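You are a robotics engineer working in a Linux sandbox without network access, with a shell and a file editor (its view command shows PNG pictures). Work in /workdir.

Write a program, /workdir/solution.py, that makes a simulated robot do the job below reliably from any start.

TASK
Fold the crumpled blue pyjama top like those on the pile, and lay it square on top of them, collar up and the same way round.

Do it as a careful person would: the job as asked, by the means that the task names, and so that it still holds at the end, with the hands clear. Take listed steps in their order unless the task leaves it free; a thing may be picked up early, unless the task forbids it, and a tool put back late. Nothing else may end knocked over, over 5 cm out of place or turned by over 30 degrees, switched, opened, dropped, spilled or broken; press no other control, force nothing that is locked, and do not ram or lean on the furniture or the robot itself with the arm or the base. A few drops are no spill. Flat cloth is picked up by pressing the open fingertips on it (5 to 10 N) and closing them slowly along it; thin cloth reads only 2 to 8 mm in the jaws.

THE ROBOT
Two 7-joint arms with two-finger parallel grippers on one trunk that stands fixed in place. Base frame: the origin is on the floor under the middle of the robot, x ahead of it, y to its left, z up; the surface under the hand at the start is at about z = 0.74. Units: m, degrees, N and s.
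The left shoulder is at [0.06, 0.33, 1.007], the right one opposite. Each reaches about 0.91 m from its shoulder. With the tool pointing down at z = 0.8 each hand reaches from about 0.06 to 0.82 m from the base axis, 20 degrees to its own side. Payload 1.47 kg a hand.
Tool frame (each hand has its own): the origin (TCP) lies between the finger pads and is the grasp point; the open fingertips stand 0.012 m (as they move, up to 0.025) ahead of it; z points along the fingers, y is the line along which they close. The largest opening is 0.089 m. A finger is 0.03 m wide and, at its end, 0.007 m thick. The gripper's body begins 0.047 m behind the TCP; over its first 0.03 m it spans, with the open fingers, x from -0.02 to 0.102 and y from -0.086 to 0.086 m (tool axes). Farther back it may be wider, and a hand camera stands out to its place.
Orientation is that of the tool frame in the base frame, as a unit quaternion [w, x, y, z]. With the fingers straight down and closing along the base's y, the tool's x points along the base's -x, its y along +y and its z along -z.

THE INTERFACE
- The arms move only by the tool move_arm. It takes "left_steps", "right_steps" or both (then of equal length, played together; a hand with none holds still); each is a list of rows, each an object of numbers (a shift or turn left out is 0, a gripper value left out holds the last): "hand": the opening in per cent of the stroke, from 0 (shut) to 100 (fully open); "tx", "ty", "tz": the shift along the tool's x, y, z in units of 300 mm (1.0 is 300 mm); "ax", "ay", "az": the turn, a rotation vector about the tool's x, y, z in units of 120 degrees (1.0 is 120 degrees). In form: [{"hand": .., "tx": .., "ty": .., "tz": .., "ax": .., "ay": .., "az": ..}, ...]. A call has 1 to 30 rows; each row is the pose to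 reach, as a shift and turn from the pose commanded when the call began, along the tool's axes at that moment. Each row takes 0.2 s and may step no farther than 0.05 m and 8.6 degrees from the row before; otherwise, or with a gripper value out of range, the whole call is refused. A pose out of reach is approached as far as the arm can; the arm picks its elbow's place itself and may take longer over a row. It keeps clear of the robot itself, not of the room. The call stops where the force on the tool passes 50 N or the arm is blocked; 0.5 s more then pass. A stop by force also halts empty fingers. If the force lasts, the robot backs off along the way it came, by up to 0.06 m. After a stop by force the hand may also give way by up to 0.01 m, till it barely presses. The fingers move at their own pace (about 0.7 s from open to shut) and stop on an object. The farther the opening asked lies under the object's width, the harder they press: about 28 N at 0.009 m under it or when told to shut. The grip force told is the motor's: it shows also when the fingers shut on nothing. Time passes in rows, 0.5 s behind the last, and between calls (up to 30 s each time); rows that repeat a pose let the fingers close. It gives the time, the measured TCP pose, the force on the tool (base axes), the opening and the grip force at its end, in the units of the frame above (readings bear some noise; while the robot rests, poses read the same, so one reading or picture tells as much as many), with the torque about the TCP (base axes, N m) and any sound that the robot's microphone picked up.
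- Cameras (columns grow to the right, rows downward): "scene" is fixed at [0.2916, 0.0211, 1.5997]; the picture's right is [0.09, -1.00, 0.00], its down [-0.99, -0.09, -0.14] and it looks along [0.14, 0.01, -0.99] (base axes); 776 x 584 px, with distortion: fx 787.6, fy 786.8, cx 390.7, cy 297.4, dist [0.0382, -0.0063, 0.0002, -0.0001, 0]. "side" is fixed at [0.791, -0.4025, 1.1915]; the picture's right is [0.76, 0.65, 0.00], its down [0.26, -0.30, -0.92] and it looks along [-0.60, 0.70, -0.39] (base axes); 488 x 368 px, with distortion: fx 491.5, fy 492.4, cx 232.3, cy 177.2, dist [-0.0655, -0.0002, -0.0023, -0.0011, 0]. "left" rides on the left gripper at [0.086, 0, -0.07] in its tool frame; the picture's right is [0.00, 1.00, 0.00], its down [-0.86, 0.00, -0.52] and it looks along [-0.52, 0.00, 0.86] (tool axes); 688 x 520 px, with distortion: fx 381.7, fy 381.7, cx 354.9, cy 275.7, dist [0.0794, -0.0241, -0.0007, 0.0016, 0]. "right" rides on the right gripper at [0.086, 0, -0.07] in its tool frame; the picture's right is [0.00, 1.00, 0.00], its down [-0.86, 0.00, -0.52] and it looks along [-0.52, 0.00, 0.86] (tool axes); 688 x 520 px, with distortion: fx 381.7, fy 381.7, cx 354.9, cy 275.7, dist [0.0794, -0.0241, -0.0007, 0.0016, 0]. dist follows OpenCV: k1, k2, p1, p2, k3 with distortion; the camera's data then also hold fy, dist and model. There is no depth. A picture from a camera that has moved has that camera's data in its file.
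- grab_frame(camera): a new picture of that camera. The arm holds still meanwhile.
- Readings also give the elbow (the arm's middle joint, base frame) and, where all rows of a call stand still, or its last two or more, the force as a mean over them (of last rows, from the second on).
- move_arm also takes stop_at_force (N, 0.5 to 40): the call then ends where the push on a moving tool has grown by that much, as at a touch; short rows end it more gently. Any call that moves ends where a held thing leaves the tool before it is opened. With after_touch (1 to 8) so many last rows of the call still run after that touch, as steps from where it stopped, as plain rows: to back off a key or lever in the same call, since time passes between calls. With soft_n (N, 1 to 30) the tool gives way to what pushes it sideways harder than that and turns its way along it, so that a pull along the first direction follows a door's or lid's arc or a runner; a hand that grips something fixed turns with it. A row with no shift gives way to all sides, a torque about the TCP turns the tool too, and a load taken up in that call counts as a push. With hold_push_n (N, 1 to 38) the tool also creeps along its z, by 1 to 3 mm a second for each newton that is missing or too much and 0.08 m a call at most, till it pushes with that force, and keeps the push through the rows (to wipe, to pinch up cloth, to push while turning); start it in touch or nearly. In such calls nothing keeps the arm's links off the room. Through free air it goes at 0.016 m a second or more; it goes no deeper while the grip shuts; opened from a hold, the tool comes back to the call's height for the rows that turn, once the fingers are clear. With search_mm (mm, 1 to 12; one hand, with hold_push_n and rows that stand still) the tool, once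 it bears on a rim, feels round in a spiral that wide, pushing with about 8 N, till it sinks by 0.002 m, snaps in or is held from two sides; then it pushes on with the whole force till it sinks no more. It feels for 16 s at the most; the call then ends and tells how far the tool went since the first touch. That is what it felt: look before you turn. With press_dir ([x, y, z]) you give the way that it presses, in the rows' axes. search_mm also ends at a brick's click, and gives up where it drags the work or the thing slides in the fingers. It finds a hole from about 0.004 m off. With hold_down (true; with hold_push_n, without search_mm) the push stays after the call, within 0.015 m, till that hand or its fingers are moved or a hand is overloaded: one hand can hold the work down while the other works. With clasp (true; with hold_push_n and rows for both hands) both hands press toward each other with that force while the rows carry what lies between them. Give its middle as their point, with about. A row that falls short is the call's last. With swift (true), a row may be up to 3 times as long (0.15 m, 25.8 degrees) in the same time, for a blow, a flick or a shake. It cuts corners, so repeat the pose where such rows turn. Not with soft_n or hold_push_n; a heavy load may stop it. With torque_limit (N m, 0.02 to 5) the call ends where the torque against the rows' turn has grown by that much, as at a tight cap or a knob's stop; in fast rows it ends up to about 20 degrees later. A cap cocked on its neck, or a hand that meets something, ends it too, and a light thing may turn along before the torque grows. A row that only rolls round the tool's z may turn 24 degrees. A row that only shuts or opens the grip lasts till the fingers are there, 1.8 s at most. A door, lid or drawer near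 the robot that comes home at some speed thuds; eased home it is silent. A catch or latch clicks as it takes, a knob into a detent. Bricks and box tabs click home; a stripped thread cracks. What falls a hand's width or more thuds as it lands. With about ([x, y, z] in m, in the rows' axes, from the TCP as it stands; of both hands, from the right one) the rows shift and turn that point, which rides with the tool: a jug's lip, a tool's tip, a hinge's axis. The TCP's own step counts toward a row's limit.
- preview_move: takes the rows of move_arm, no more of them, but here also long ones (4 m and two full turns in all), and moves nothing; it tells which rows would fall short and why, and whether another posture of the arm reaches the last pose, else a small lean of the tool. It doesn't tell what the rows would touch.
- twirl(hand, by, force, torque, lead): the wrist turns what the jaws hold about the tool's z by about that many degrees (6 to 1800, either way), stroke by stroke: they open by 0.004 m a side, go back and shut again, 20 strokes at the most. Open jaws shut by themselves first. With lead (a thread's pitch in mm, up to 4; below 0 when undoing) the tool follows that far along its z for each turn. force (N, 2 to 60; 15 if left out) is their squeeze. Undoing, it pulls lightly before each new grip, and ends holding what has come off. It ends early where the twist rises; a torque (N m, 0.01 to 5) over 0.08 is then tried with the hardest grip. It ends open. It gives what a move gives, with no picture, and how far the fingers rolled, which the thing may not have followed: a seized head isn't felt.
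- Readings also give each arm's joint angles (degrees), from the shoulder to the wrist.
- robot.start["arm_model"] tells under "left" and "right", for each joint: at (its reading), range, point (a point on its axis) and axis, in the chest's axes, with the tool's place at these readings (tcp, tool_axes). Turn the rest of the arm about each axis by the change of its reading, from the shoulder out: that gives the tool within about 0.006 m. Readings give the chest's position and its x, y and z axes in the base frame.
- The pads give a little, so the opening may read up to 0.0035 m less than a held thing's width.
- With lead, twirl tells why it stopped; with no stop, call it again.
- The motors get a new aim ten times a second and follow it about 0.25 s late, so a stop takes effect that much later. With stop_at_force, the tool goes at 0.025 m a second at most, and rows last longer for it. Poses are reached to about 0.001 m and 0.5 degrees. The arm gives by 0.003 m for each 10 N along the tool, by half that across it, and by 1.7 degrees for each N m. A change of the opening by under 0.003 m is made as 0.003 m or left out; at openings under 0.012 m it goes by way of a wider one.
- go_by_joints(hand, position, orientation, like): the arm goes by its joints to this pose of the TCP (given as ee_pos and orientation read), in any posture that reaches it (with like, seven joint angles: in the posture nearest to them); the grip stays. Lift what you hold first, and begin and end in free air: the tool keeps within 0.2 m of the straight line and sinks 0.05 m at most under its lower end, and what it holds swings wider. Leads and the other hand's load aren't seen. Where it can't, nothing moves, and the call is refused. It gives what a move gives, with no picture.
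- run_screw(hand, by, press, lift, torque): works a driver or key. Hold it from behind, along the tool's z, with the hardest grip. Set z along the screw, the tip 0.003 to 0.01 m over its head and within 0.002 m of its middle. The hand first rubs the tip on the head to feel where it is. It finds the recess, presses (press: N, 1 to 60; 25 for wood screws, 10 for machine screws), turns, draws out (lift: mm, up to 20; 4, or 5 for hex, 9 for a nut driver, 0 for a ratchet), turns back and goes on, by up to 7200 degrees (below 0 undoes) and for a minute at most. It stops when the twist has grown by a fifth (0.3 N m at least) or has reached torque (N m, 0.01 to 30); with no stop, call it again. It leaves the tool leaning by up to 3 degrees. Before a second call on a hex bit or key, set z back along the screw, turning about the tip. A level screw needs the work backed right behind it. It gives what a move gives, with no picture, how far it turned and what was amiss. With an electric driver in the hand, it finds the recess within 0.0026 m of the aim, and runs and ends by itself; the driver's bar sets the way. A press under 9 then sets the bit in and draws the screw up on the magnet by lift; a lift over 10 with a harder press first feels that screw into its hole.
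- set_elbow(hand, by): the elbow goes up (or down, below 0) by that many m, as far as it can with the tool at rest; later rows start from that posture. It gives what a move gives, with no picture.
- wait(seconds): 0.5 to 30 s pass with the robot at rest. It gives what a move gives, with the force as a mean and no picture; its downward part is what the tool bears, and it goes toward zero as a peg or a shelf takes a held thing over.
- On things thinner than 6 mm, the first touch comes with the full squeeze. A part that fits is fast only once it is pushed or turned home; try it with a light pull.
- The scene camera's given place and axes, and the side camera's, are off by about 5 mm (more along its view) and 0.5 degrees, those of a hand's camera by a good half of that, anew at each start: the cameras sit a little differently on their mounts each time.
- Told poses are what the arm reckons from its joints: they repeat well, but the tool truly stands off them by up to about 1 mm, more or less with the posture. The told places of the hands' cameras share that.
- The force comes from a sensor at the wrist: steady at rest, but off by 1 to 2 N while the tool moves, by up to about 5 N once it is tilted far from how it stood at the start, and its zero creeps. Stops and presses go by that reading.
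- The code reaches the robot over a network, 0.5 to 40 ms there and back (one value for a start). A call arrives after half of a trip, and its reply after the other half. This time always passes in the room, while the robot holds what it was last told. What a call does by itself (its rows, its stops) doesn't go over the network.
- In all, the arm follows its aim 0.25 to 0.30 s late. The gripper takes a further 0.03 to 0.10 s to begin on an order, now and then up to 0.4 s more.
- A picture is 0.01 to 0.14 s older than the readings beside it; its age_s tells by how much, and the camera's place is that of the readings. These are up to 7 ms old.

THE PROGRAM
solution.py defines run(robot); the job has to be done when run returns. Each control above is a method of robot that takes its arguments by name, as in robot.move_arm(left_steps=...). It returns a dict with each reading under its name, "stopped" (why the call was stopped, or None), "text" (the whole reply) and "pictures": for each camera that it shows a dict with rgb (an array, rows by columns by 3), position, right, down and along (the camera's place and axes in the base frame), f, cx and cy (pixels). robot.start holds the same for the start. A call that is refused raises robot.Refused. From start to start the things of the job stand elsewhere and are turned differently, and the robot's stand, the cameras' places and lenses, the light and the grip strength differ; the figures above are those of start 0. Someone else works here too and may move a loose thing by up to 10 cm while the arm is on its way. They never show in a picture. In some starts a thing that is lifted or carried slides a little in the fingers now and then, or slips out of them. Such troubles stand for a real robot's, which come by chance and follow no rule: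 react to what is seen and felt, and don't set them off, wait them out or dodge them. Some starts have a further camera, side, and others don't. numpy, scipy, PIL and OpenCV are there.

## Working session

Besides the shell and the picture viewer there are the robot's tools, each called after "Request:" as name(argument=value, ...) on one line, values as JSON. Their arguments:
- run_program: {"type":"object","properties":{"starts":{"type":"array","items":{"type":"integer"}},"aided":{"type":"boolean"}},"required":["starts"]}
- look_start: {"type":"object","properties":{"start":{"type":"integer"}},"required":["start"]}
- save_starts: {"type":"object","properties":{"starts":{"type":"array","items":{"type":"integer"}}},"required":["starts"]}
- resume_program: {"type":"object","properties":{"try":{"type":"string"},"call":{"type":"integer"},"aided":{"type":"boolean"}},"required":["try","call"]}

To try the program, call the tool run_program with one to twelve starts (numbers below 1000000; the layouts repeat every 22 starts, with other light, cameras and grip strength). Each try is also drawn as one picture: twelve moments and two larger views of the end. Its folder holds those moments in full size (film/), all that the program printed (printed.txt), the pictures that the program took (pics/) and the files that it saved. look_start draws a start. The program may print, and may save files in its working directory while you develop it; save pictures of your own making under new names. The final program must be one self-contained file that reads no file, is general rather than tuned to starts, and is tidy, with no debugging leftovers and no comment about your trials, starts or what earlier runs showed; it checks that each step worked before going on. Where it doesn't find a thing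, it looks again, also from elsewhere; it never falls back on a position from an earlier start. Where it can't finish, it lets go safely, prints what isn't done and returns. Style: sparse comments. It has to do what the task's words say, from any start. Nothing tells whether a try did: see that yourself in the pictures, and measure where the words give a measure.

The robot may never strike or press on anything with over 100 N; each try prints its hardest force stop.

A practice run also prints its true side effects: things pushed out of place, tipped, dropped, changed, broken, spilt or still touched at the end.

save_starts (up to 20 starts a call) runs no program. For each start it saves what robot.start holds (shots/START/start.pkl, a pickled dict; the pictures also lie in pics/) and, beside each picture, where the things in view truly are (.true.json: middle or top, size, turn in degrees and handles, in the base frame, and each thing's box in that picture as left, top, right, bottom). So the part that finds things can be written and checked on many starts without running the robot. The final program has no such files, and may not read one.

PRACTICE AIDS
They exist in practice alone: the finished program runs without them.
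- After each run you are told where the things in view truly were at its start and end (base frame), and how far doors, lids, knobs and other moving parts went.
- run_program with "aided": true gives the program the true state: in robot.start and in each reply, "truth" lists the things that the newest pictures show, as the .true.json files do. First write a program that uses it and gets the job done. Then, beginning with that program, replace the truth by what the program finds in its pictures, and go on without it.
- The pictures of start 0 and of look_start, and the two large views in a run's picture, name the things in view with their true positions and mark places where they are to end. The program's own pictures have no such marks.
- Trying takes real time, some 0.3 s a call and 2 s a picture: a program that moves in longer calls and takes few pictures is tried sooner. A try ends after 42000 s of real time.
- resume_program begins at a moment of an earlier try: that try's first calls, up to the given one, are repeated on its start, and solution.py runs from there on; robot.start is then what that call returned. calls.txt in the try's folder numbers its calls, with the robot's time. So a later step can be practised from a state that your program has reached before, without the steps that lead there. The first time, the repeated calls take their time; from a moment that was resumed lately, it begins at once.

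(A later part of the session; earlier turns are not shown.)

View /workdir/view/b.png

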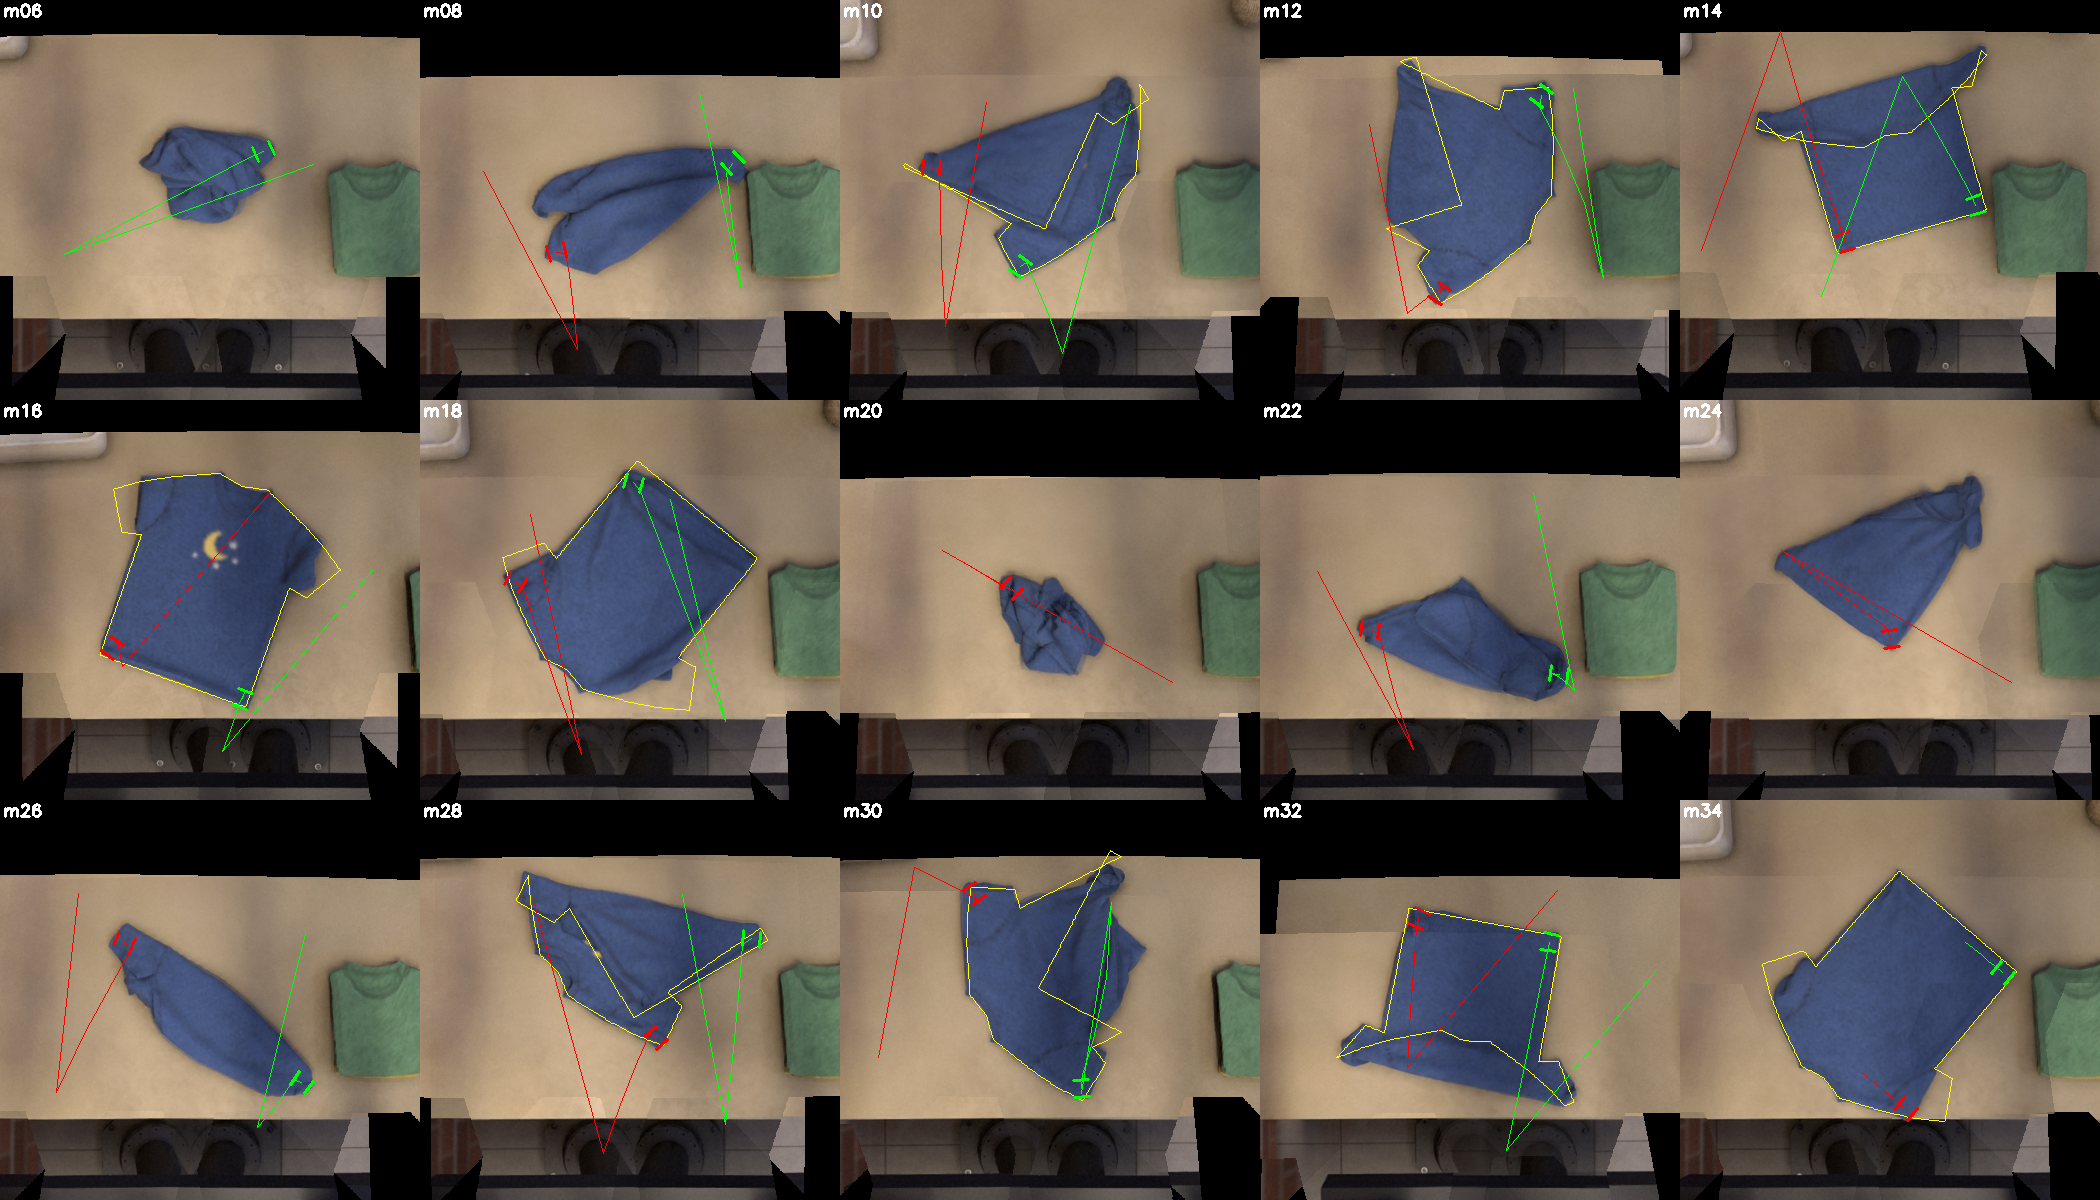

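```bash
cd /workdir; grep -v '^   #\|PICS\|FOUND' runs/008_start30/log.txt | cut -c1-230
```

```text
BOX centre [0.499, -0.368] axis 1.2 w 0.175 l 0.213 fill 0.96 spill 0.003
SURVEY edge 0.301 height 0.7398 pile 0.7804 None
FIT n107 motif False err 3.63 worst 0.292 centre [0.738, -0.05] turn 236.7 crease 0 offset 1.000
FIT n107 motif False err 2.25 worst 0.199 centre [0.473, -0.113] turn 174.3 crease -3 offset -0.013
ACT cost 0.0 strip {'right': [0.64, -0.15, 0.75, 22.71, 0.0, 0.0]} -> {'right': [0.61, -0.25, 0.76, 22.71, -10.26, 28.19]} {}
FIT n130 motif False err 2.91 worst 0.185 centre [0.467, -0.111] turn 38.3 crease 0 offset 1.000
FIT n130 motif False err 1.13 worst 0.100 centre [0.435, -0.097] turn 170.6 crease 50 offset 0.004
ACT cost 1.2 ends {'left': [0.44, 0.1, 0.75, 12.34, 0.0, 0.0], 'right': [0.61, -0.25, 0.75, 42.56, 0.0, 0.0]} -> {'left': [0.6, 0.25, 0.76, 5.49, -28.19, -10.26], 'right': [0.75, -0.18, 0.75, 35.7, 2.64, -3.81]} {}
FIT n140 motif True err 1.87 worst 0.206 centre [0.649, 0.015] turn 148.1 crease 0 offset 1.000
FIT n140 motif True err 0.26 worst 0.032 centre [0.735, 0.045] turn 246.4 crease 132 offset -0.044
   hold (('hem', 1), ('cuff', 1)) front 0.0 None flaws [None, None]
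   hold (('hem', -1), ('cuff', -1)) front 0.0 34.6 flaws [1.0, 0.0]
   hold (('hem', 1), ('hem', -1)) front 0.0 None flaws [None, 1.0]
   hold (('cuff', 1), ('cuff', -1)) front 0.0 37.4 flaws [1.0, 0.0]
ACT cost 34.6  {'left': [0.6, 0.21, 0.75, -3.23, 0.0, -0.0], 'right': [0.41, 0.03, 0.75, 54.09, 0.0, 0.0]} -> {'left': [0.73, 0.1, 0.75, 44.04, 0.62, -3.31], 'right': [0.73, -0.19, 0.75, 101.36, -5.77, 11.79]} {}
FIT n146 motif False err 1.32 worst 0.139 centre [0.602, 0.016] turn 153.2 crease 0 offset 1.000
FIT n146 motif False err 0.25 worst 0.019 centre [0.6, 0.018] turn 153.6 crease -68 offset 0.105
   hold (('hem', 1), ('cuff', 1)) front 0.0 None flaws [None, 1.0]
   hold (('hem', -1), ('cuff', -1)) front 0.0 44.3 flaws [1.0, 0.4]
   hold (('hem', 1), ('hem', -1)) front 0.0 None flaws [None, 1.0]
   hold (('cuff', 1), ('cuff', -1)) front 0.0 30.3 flaws [0.0, 0.4]
ACT cost 30.3  {'left': [0.35, 0.03, 0.75, 57.12, 0.0, 0.0], 'right': [0.75, -0.18, 0.75, 55.06, 0.0, 0.0]} -> {'left': [0.69, 0.17, 0.76, 4.39, -12.12, -9.71], 'right': [0.76, -0.24, 0.75, 2.33, 1.71, -1.28]} {}
       ['left hand out of reach, approached as far as the arm can: row 1']
FIT n149 motif False err 1.39 worst 0.112 centre [0.675, -0.06] turn 286.4 crease 0 offset 1.000
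FIT n149 motif False err 0.07 worst 0.013 centre [0.676, -0.06] turn 286.2 crease 91 offset 0.098
   hold (('hem', 1), ('cuff', 1)) front 0.32 51.9 flaws [0.0, 1.0]
   hold (('hem', -1), ('cuff', -1)) front 0.32 35.0 flaws [0.0, 1.0]
   hold (('hem', 1), ('hem', -1)) front 0.32 11.7 flaws [0.0, 0.0]
   hold (('cuff', 1), ('cuff', -1)) front 0.32 53.9 flaws [1.0, 1.0]
ACT cost 11.7  {'left': [0.46, 0.02, 0.75, -73.83, 0.0, 0.0], 'right': [0.53, -0.25, 0.75, 106.17, 0.0, 0.0]} -> {'left': [0.44, 0.3, 0.76, -110.21, 8.74, -8.92], 'right': [0.35, 0.06, 0.76, 69.79, 28.19, -10.26]} {}
       ['right hand out of reach, approached as far as the arm can: row 1']
FIT n148 motif True err 0.43 worst 0.054 centre [0.574, 0.118] turn 250.3 crease 0 offset 1.000
READY False misses 0 corners [-0.003, 0.05, 0.005, 0.054] neck 0.005 hem 0.002 strain 4.5
   hold (('hem', 1), ('cuff', 1)) front 1.0 36.0 flaws [0.4, 1.0]
   hold (('hem', -1), ('cuff', -1)) front 1.0 75.1 flaws [0.4, 1.0]
   hold (('hem', 1), ('hem', -1)) front 1.0 31.1 flaws [0.4, 0.4]
   hold (('cuff', 1), ('cuff', -1)) front 1.0 53.2 flaws [1.0, 1.0]
ACT cost 31.1  {'left': [0.44, 0.31, 0.75, 55.3, 0.0, 0.0], 'right': [0.34, 0.05, 0.75, 70.3, 0.0, 0.0]} -> {'left': [0.76, -0.01, 0.76, 37.6, 18.83, -1.07], 'right': [0.6, -0.21, 0.76, 52.6, -22.98, 19.28]} {}
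       ['right hand out of reach, approached as far as the arm can: row 1']
FIT n145 motif False err 0.67 worst 0.069 centre [0.559, -0.003] turn 50.8 crease 0 offset 1.000
READY False misses 0 corners [0.022, 0.033, 0.002, 0.071] neck 0.001 hem -0.004 strain 6.3
   hold (('hem', 1), ('cuff', 1)) front 0.0 36.8 flaws [0.4, 0.8]
   hold (('hem', -1), ('cuff', -1)) front 0.0 44.6 flaws [0.4, 1.0]
   hold (('hem', 1), ('hem', -1)) front 0.0 40.5 flaws [0.4, 0.4]
   hold (('cuff', 1), ('cuff', -1)) front 0.0 57.1 flaws [0.8, 1.0]
ACT cost 36.8  {'left': [0.58, 0.23, 0.75, -30.67, 0.0, -0.0], 'right': [0.77, -0.01, 0.75, -16.2, 24.01, -6.97]} -> {'left': [0.71, 0.2, 0.76, -64.48, -10.11, -10.58], 'right': [0.74, -0.08, 0.75, -50.01, 3.17, 5.11]} {}
SET DOWN <run_path>.Trouble: stopped in row 1 (left hand): the held thing left the tool; the commanded pose is now the measured one
FIT n102 motif False err 3.46 worst 0.268 centre [0.373, 0.136] turn 268.9 crease 0 offset 1.000
FIT n102 motif False err 2.51 worst 0.119 centre [0.387, -0.095] turn 258.8 crease -1 offset -0.004
ACT cost 0.0 strip {'left': [0.56, 0.09, 0.75, -43.08, 0.0, -0.0]} -> {'left': [0.37, -0.23, 0.76, -43.08, 17.2, 22.06]} {}
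       ['left hand out of reach, approached as far as the arm can: row 1']
FIT n122 motif False err 2.67 worst 0.153 centre [0.349, -0.054] turn 107.7 crease 0 offset 1.000
FIT n122 motif False err 1.20 worst 0.073 centre [0.33, -0.009] turn 48.8 crease 108 offset 0.004
ACT cost 1.1 ends {'left': [0.48, 0.14, 0.75, -7.85, 0.0, -0.0], 'right': [0.39, -0.24, 0.75, -8.82, 0.0, 0.0]} -> {'left': [0.6, 0.25, 0.76, 25.49, -28.19, -10.26], 'right': [0.75, -0.18, 0.75, 24.52, 2.64, -3.81]} {}
FIT n130 motif False err 2.57 worst 0.226 centre [0.691, 0.027] turn 240.0 crease 0 offset 1.000
FIT n130 motif False err 0.67 worst 0.060 centre [0.709, 0.055] turn 161.8 crease -144 offset 0.008
ACT cost 0.0 strip {'left': [0.46, 0.01, 0.75, -82.29, 0.0, 0.0]} -> {'left': [0.37, -0.23, 0.76, -82.29, 17.2, 22.06]} {}
       ['left hand out of reach, approached as far as the arm can: row 1']
FIT n128 motif False err 3.00 worst 0.237 centre [0.554, -0.08] turn 272.8 crease 0 offset 1.000
FIT n128 motif False err 1.19 worst 0.076 centre [0.596, -0.118] turn 50.2 crease -90 offset 0.012
ACT cost 1.2 ends {'left': [0.66, 0.13, 0.75, -24.07, 0.0, -0.0], 'right': [0.37, -0.22, 0.75, -34.69, 0.0, 0.0]} -> {'left': [0.75, 0.22, 0.75, 4.34, 0.1, 0.63], 'right': [0.67, -0.23, 0.76, -6.28, -17.7, 7.14]} {}
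FIT n140 motif True err 2.11 worst 0.206 centre [0.688, -0.015] turn 43.9 crease 0 offset 1.000
FIT n140 motif True err 0.06 worst 0.007 centre [0.761, -0.017] turn 300.1 crease 47 offset -0.026
   hold (('hem', 1), ('cuff', 1)) front 0.0 38.6 flaws [1.0, 0.0]
   hold (('hem', -1), ('cuff', -1)) front 0.0 None flaws [0.4, 1.0]
   hold (('hem', 1), ('hem', -1)) front 0.0 None flaws [1.0, 0.4]
   hold (('cuff', 1), ('cuff', -1)) front 0.0 None flaws [0.0, 1.0]
ACT cost 38.6  {'left': [0.46, -0.03, 0.75, -49.42, 0.0, 0.0], 'right': [0.66, -0.22, 0.75, -5.34, 0.0, 0.0]} -> {'left': [0.73, 0.21, 0.75, -91.7, -5.6, -10.95], 'right': [0.75, -0.09, 0.75, -47.62, 4.71, 5.26]} {}
FIT n147 motif False err 1.50 worst 0.135 centre [0.605, -0.004] turn 27.5 crease 0 offset 1.000
FIT n147 motif False err 0.52 worst 0.047 centre [0.605, -0.006] turn 27.6 crease -118 offset 0.089
   hold (('hem', 1), ('cuff', 1)) front 0.3 50.1 flaws [1.0, 0.4]
   hold (('hem', -1), ('cuff', -1)) front 0.3 None flaws [0.4, 1.0]
   hold (('hem', 1), ('hem', -1)) front 0.3 None flaws [1.0, 0.4]
   hold (('cuff', 1), ('cuff', -1)) front 0.3 36.2 flaws [0.4, 0.0]
ACT cost 36.2  {'left': [0.75, 0.2, 0.75, -53.86, 0.0, -0.0], 'right': [0.36, -0.01, 0.75, 94.08, 0.0, 0.0]} -> {'left': [0.43, 0.39, 0.75, -2.56, 10.32, -8.47], 'right': [0.35, -0.01, 0.76, 145.38, 28.52, -6.31]} {}
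FIT n151 motif False err 1.12 worst 0.091 centre [0.493, 0.172] turn 79.4 crease 0 offset 1.000
FIT n151 motif False err 0.08 worst 0.012 centre [0.491, 0.172] turn 79.3 crease 89 offset 0.119
   hold (('hem', 1), ('cuff', 1)) front 0.3 None flaws [0.0, 1.0]
   hold (('hem', -1), ('cuff', -1)) front 0.3 37.4 flaws [0.0, 1.0]
   hold (('hem', 1), ('hem', -1)) front 0.3 15.5 flaws [0.0, 0.0]
   hold (('cuff', 1), ('cuff', -1)) front 0.3 59.2 flaws [1.0, 1.0]
ACT cost 15.5  {'left': [0.7, 0.27, 0.75, 64.32, 0.0, 0.0], 'right': [0.66, 0.0, 0.75, 79.32, 0.0, 0.0]} -> {'left': [0.76, -0.01, 0.76, 35.16, 18.82, -1.08], 'right': [0.6, -0.21, 0.76, 50.16, -22.98, 19.28]} {}
FIT n146 motif False err 0.45 worst 0.054 centre [0.54, 0.005] turn 49.4 crease 0 offset 1.000
READY True misses 1 corners [0.003, 0.052, 0.005, 0.053] neck 0.001 hem -0.0 strain 4.4
FLAT at call 287
ACT cost 0.2  {'left': [0.32, -0.03, 0.75, -39.7, 0.0, 0.0], 'right': [0.59, -0.22, 0.75, -39.7, 0.0, 0.0]} -> {'left': [0.4, 0.06, 0.76, -39.7, -25.55, -30.78], 'right': [0.66, -0.15, 0.76, -39.7, -8.36, -25.45]} {}
SET DOWN <run_path>.GiveUp: time
END 452.1 None
```

View /workdir/view/c.png

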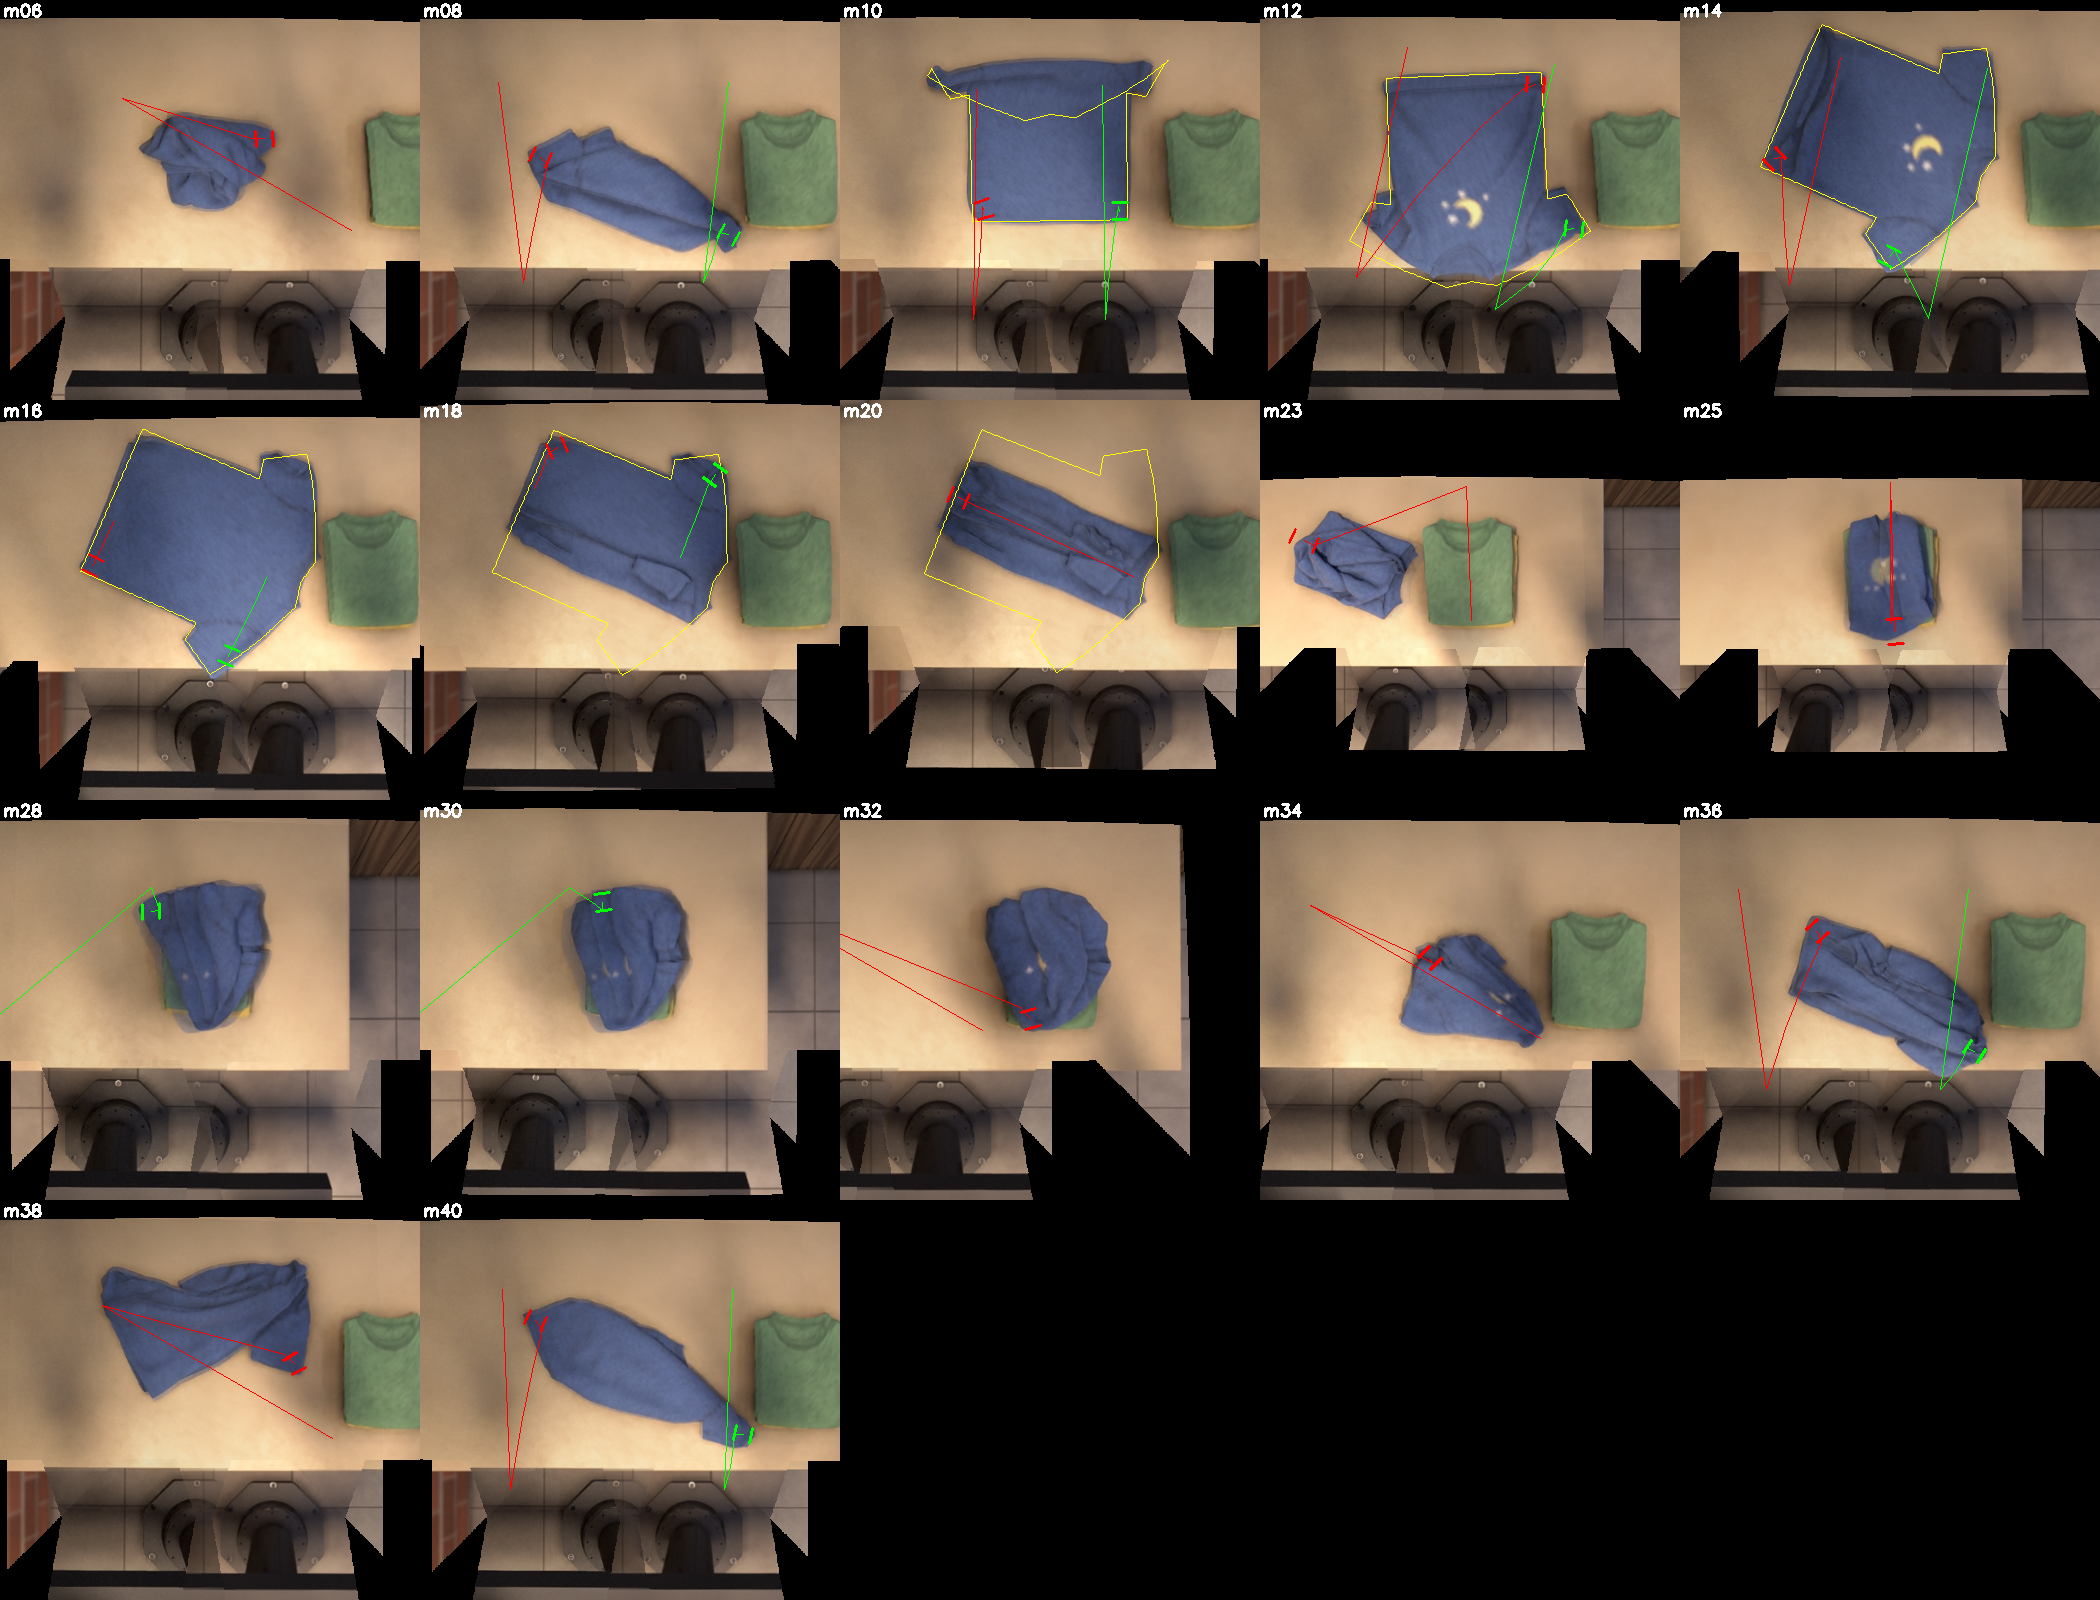

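```bash
cd /workdir; grep -v '^   #\|PICS\|FOUND' runs/008_start29/log.txt | cut -c1-230; grep -n 'STOP' runs/008_start29/log.txt | cut -c1-330
```

```text
BOX centre [0.596, -0.216] axis 2.1 w 0.173 l 0.212 fill 0.96 spill 0.004
SURVEY edge 0.405 height 0.7397 pile 0.7811 None
FIT n107 motif False err 3.38 worst 0.236 centre [0.472, 0.21] turn 300.2 crease 0 offset 1.000
FIT n107 motif False err 2.26 worst 0.202 centre [0.525, 0.103] turn 168.3 crease 3 offset 0.012
ACT cost 0.1 strip {'left': [0.66, 0.07, 0.75, 2.93, 0.0, 0.0]} -> {'left': [0.48, -0.1, 0.76, 2.93, 15.0, 25.98]} {}
FIT n125 motif False err 2.62 worst 0.150 centre [0.462, 0.096] turn 253.6 crease 0 offset 1.000
FIT n125 motif False err 1.24 worst 0.059 centre [0.62, 0.029] turn 158.4 crease 175 offset -0.003
ACT cost 1.2 ends {'left': [0.63, 0.27, 0.75, -23.05, 0.0, -0.0], 'right': [0.47, -0.11, 0.75, -27.1, 0.0, 0.0]} -> {'left': [0.78, 0.36, 0.75, -0.67, 2.98, 1.15], 'right': [0.78, -0.1, 0.76, -4.72, 7.2, 11.71]} {}
       ['right hand out of reach, approached as far as the arm can: row 1']
FIT n147 motif False err 1.45 worst 0.101 centre [0.704, 0.103] turn 270.8 crease 0 offset 1.000
FIT n147 motif False err 0.21 worst 0.026 centre [0.706, 0.103] turn 270.8 crease 91 offset 0.105
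   hold (('hem', 1), ('cuff', 1)) front 0.3 43.5 flaws [0.0, 1.0]
   hold (('hem', -1), ('cuff', -1)) front 0.3 44.9 flaws [0.0, 1.0]
   hold (('hem', 1), ('hem', -1)) front 0.3 25.2 flaws [0.0, 0.0]
   hold (('cuff', 1), ('cuff', -1)) front 0.3 50.7 flaws [1.0, 1.0]
ACT cost 25.2  {'left': [0.52, 0.23, 0.75, -74.19, 0.0, 0.0], 'right': [0.52, -0.04, 0.75, 90.81, 0.0, 0.0]} -> {'left': [0.76, 0.25, 0.75, -71.52, -0.21, -3.52], 'right': [0.77, -0.01, 0.76, 93.48, 10.91, 18.73]} {}
       ['left hand out of reach, approached as far as the arm can: row 1']
FIT n149 motif True err 0.52 worst 0.043 centre [0.582, 0.118] turn 92.3 crease 0 offset 1.000
READY False misses 0 corners [0.007, 0.046, 0.005, 0.01] neck 0.0 hem 0.003 strain 20.2
   hold (('hem', 1), ('cuff', 1)) front 1.0 None flaws [0.4, 1.0]
   hold (('hem', -1), ('cuff', -1)) front 1.0 34.3 flaws [0.4, 0.0]
   hold (('hem', 1), ('hem', -1)) front 1.0 46.0 flaws [0.4, 0.4]
   hold (('cuff', 1), ('cuff', -1)) front 1.0 37.6 flaws [1.0, 0.0]
ACT cost 34.3  {'left': [0.77, -0.02, 0.75, -5.74, 19.9, -2.0], 'right': [0.48, -0.09, 0.75, -6.27, 0.0, 0.0]} -> {'left': [0.85, 0.24, 0.76, 62.62, 19.93, 0.99], 'right': [0.81, -0.06, 0.76, 62.09, 15.84, 23.25]} {}
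FIT n154 motif True err 0.10 worst 0.009 centre [0.667, 0.143] turn 156.7 crease 0 offset 1.000
READY False misses 0 corners [0.009, 0.0, 0.006, 0.009] neck 0.0 hem -0.002 strain 22.5
   hold (('hem', 1), ('cuff', 1)) front 1.0 23.7 flaws [0.0, 0.0]
   hold (('hem', -1), ('cuff', -1)) front 1.0 47.4 flaws [0.4, 0.4]
   hold (('hem', 1), ('hem', -1)) front 1.0 None flaws [0.0, 0.4]
   hold (('cuff', 1), ('cuff', -1)) front 1.0 33.7 flaws [0.0, 0.4]
ACT cost 23.7  {'left': [0.62, 0.37, 0.75, 44.67, 0.0, 0.0], 'right': [0.43, 0.14, 0.75, 60.2, 0.0, 0.0]} -> {'left': [0.82, 0.24, 0.76, 80.85, 15.43, 1.23], 'right': [0.8, -0.06, 0.76, 96.38, 14.46, 22.67]} {}
       ['left hand out of reach, approached as far as the arm can: row 1']
FIT n153 motif False err 0.13 worst 0.016 centre [0.657, 0.106] turn 156.3 crease 0 offset 1.000
READY True misses 0 corners [0.005, 0.0, 0.016, 0.017] neck 0.001 hem -0.004 strain 19.1
FLAT at call 112
ACT cost 0.4  {'left': [0.61, 0.33, 0.75, 64.32, 0.0, 0.0], 'right': [0.43, 0.06, 0.75, 64.32, 0.0, 0.0]} -> {'left': [0.7, 0.29, 0.76, 64.32, -12.09, 15.9], 'right': [0.58, -0.01, 0.76, 64.32, -30.91, 20.44]} {}
       ['left hand out of reach, approached as far as the arm can: row 1']
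FIT n113 motif False err 0.03 worst 0.004 centre [0.655, 0.107] turn 156.5 crease 0 offset 1.000
ACT cost 3.0  {'left': [0.84, 0.23, 0.75, 23.57, 22.91, 10.0], 'right': [0.79, -0.09, 0.75, 53.57, 11.88, 16.09]} -> {'left': [0.76, 0.27, 0.76, 23.57, 27.24, 3.14], 'right': [0.62, -0.02, 0.77, 53.57, 29.87, -4.64]} {}
       ['left hand out of reach, approached as far as the arm can: row 1']
FIT n88 motif False err 0.02 worst 0.004 centre [0.66, 0.111] turn 158.3 crease 0 offset 1.000
BOX centre [0.658, 0.107] axis -114.1 w 0.171 l 0.437 fill 0.96 spill 0.004
STRIP at call 144
ACT cost 0.0  {'left': [0.74, 0.29, 0.75, -24.1, 0.0, -0.0]} -> {'left': [0.59, -0.06, 0.78, -24.1, 18.75, 34.74]} {}
BOX centre [0.616, 0.014] axis -112.8 w 0.165 l 0.228 fill 0.95 spill 0.005
BUNDLE at call 161
BOX centre [0.595, -0.217] axis 1.8 w 0.173 l 0.212 fill 0.96 spill 0.003
   shape fault 0.78
ACT cost 0.1  {'left': [0.66, 0.11, 0.75, -22.76, -9.28, -22.13]} -> {'left': [0.5, -0.22, 0.81, -88.21, 29.99, 0.94]} {}
BOX centre [0.591, -0.215] axis 5.4 w 0.161 l 0.242 fill 0.94 spill 0.010
   shape fault 0.96
   place fault 1.97 off [-0.004, 0.002] 3.6 out [0.024, -0.005] in [0.001, 0.02] motif [0.024, 0.011]
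   shape fault 0.96
ACT cost 0.1  {'left': [0.48, -0.23, 0.75, -84.59, 23.89, 2.26]} -> {'left': [0.49, -0.22, 0.81, -90.02, 30.0, -0.01]} {}
       ['left hand out of reach, approached as far as the arm can: row 1']
BOX centre [0.63, -0.229] axis 13.8 w 0.197 l 0.251 fill 0.92 spill 0.024
   shape fault 2.02
   place fault inf off [0.035, -0.013] 12.0 out [0.047, 0.037] in [0.044, 0.033] motif False
SET DOWN <run_path>.Trouble: the top does not lie neatly on the pile
FIT n114 motif False err 3.19 worst 0.239 centre [0.592, -0.122] turn 8.0 crease 0 offset 1.000
FIT n114 motif False err 1.72 worst 0.128 centre [0.628, -0.091] turn 46.3 crease 49 offset 0.001
ACT cost 1.0 strip {'right': [0.72, -0.1, 0.75, 2.23, 0.0, 0.0]} -> {'right': [0.43, 0.3, 0.76, 2.23, 29.04, -6.1]} {}
SET DOWN <run_path>.Trouble: stopped in row 3 (right hand): the force on the tool passed its limit at 50 N (the readings are from after the stop); the commanded pose is now the measured one
FIT n111 motif True err 3.32 worst 0.230 centre [0.596, -0.118] turn 3.3 crease 0 offset 1.000
FIT n111 motif True err 1.71 worst 0.133 centre [0.611, -0.34] turn 121.6 crease 140 offset 0.008
ACT cost 1.0 strip {'right': [0.74, -0.17, 0.75, 97.05, -0.0, 0.0]} -> {'right': [0.43, 0.3, 0.76, 97.05, 29.04, -6.1]} {}
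SET DOWN <run_path>.Trouble: stopped in row 4 (right hand): the held thing left the tool; the commanded pose is now the measured one
FIT n113 motif True err 3.28 worst 0.208 centre [0.569, -0.152] turn 17.0 crease 0 offset 1.000
FIT n113 motif True err 1.57 worst 0.125 centre [0.606, -0.361] turn 37.8 crease -136 offset -0.008
ACT cost 0.4 strip {'left': [0.5, -0.2, 0.79, -74.76, 0.0, 0.0]} -> {'left': [0.48, -0.1, 0.76, -74.76, 15.0, 25.98]} {}
       ['left hand out of reach, approached as far as the arm can: row 1']
FIT n111 motif True err 2.98 worst 0.151 centre [0.428, 0.011] turn 125.1 crease 0 offset 1.000
FIT n111 motif True err 1.78 worst 0.095 centre [0.436, 0.063] turn 105.4 crease 22 offset 0.023
ACT cost 0.0 strip {'left': [0.62, 0.09, 0.75, -44.06, 0.0, -0.0]} -> {'left': [0.46, -0.13, 0.76, -44.06, 15.0, 25.98]} {}
FIT n126 motif False err 1.92 worst 0.171 centre [0.447, 0.101] turn 231.3 crease 0 offset 1.000
FIT n126 motif False err 0.59 worst 0.064 centre [0.615, 0.001] turn 158.3 crease 178 offset 0.008
ACT cost 1.0 ends {'left': [0.68, 0.2, 0.75, -48.64, 0.0, -0.0], 'right': [0.44, -0.12, 0.75, -32.14, 0.0, 0.0]} -> {'left': [0.76, 0.36, 0.75, -11.24, -0.02, 1.07], 'right': [0.76, -0.1, 0.76, 5.26, 4.27, 11.02]} {}
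       ['right hand out of reach, approached as far as the arm can: row 1']
FIT n136 motif False err 2.33 worst 0.231 centre [0.779, 0.115] turn -2.4 crease 0 offset 1.000
FIT n136 motif False err 0.52 worst 0.044 centre [0.812, 0.126] turn 2.6 crease -0 offset -0.011
   hold (('hem', 1), ('cuff', 1)) front 0.59 None flaws [0.0, 0.0]
   hold (('hem', -1), ('cuff', -1)) front 0.59 None flaws [0.4, 0.4]
   hold (('hem', 1), ('hem', -1)) front 0.59 None flaws [0.0, 0.4]
   hold (('cuff', 1), ('cuff', -1)) front 0.59 None flaws [0.0, 0.4]
ACT cost 0.0 strip {'left': [0.61, -0.05, 0.75, -59.11, 0.0, 0.0]} -> {'left': [0.46, -0.13, 0.76, -59.11, 15.0, 25.98]} {}
FIT n131 motif False err 2.64 worst 0.180 centre [0.539, 0.111] turn 100.9 crease 0 offset 1.000
FIT n131 motif False err 1.18 worst 0.104 centre [0.486, 0.131] turn 225.7 crease -63 offset -0.029
ACT cost 0.9 ends {'left': [0.7, 0.29, 0.75, -23.9, 0.0, -0.0], 'right': [0.47, -0.13, 0.75, -12.35, 0.0, 0.0]} -> {'left': [0.76, 0.36, 0.75, 4.84, -0.02, 1.07], 'right': [0.76, -0.1, 0.76, 16.39, 4.27, 11.02]} {}
SET DOWN <run_path>.GiveUp: time
END 488.1 None
9:   #11 20.4s r73 move29 L [0.715, 0.343, 0.765] F[0.2, 0.2, 0.1] g0.0 q[8, 50, -13, 76, 12, 53, -6] STOP stopped in row 11 (left hand): the force on the tool changed by as much as was asked; the commanded pose now lies on the row's line, as far along as the tool got
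18:   #20 37.5s r139 move29 R [0.596, -0.216, 0.806] F[0.1, 0.0, 0.2] g0.0 q[19, 27, -8, 108, 5, 45, -3] STOP stopped in row 17 (right hand): the force on the tool changed by as much as was asked; the commanded pose now lies on the row's line, as far along as the tool got
245:   #218 342.4s r4820 move3 R [0.723, -0.099, 0.806] F[0.8, 0.8, 0.6] g33.9 q[15, 58, 8, 55, -7, 65, 20] STOP stopped in row 3 (right hand): the force on the tool passed its limit at 50 N (the readings are from after the stop); the commanded pose is now the measured one
258:   #228 361.0s r5361 move13 R [0.715, -0.167, 0.909] F[0.3, 0.3, -0.8] g31.2 q[7, 37, 9, 75, -6, 58, -80] STOP stopped in row 4 (right hand): the held thing left the tool; the commanded pose is now the measured one
```

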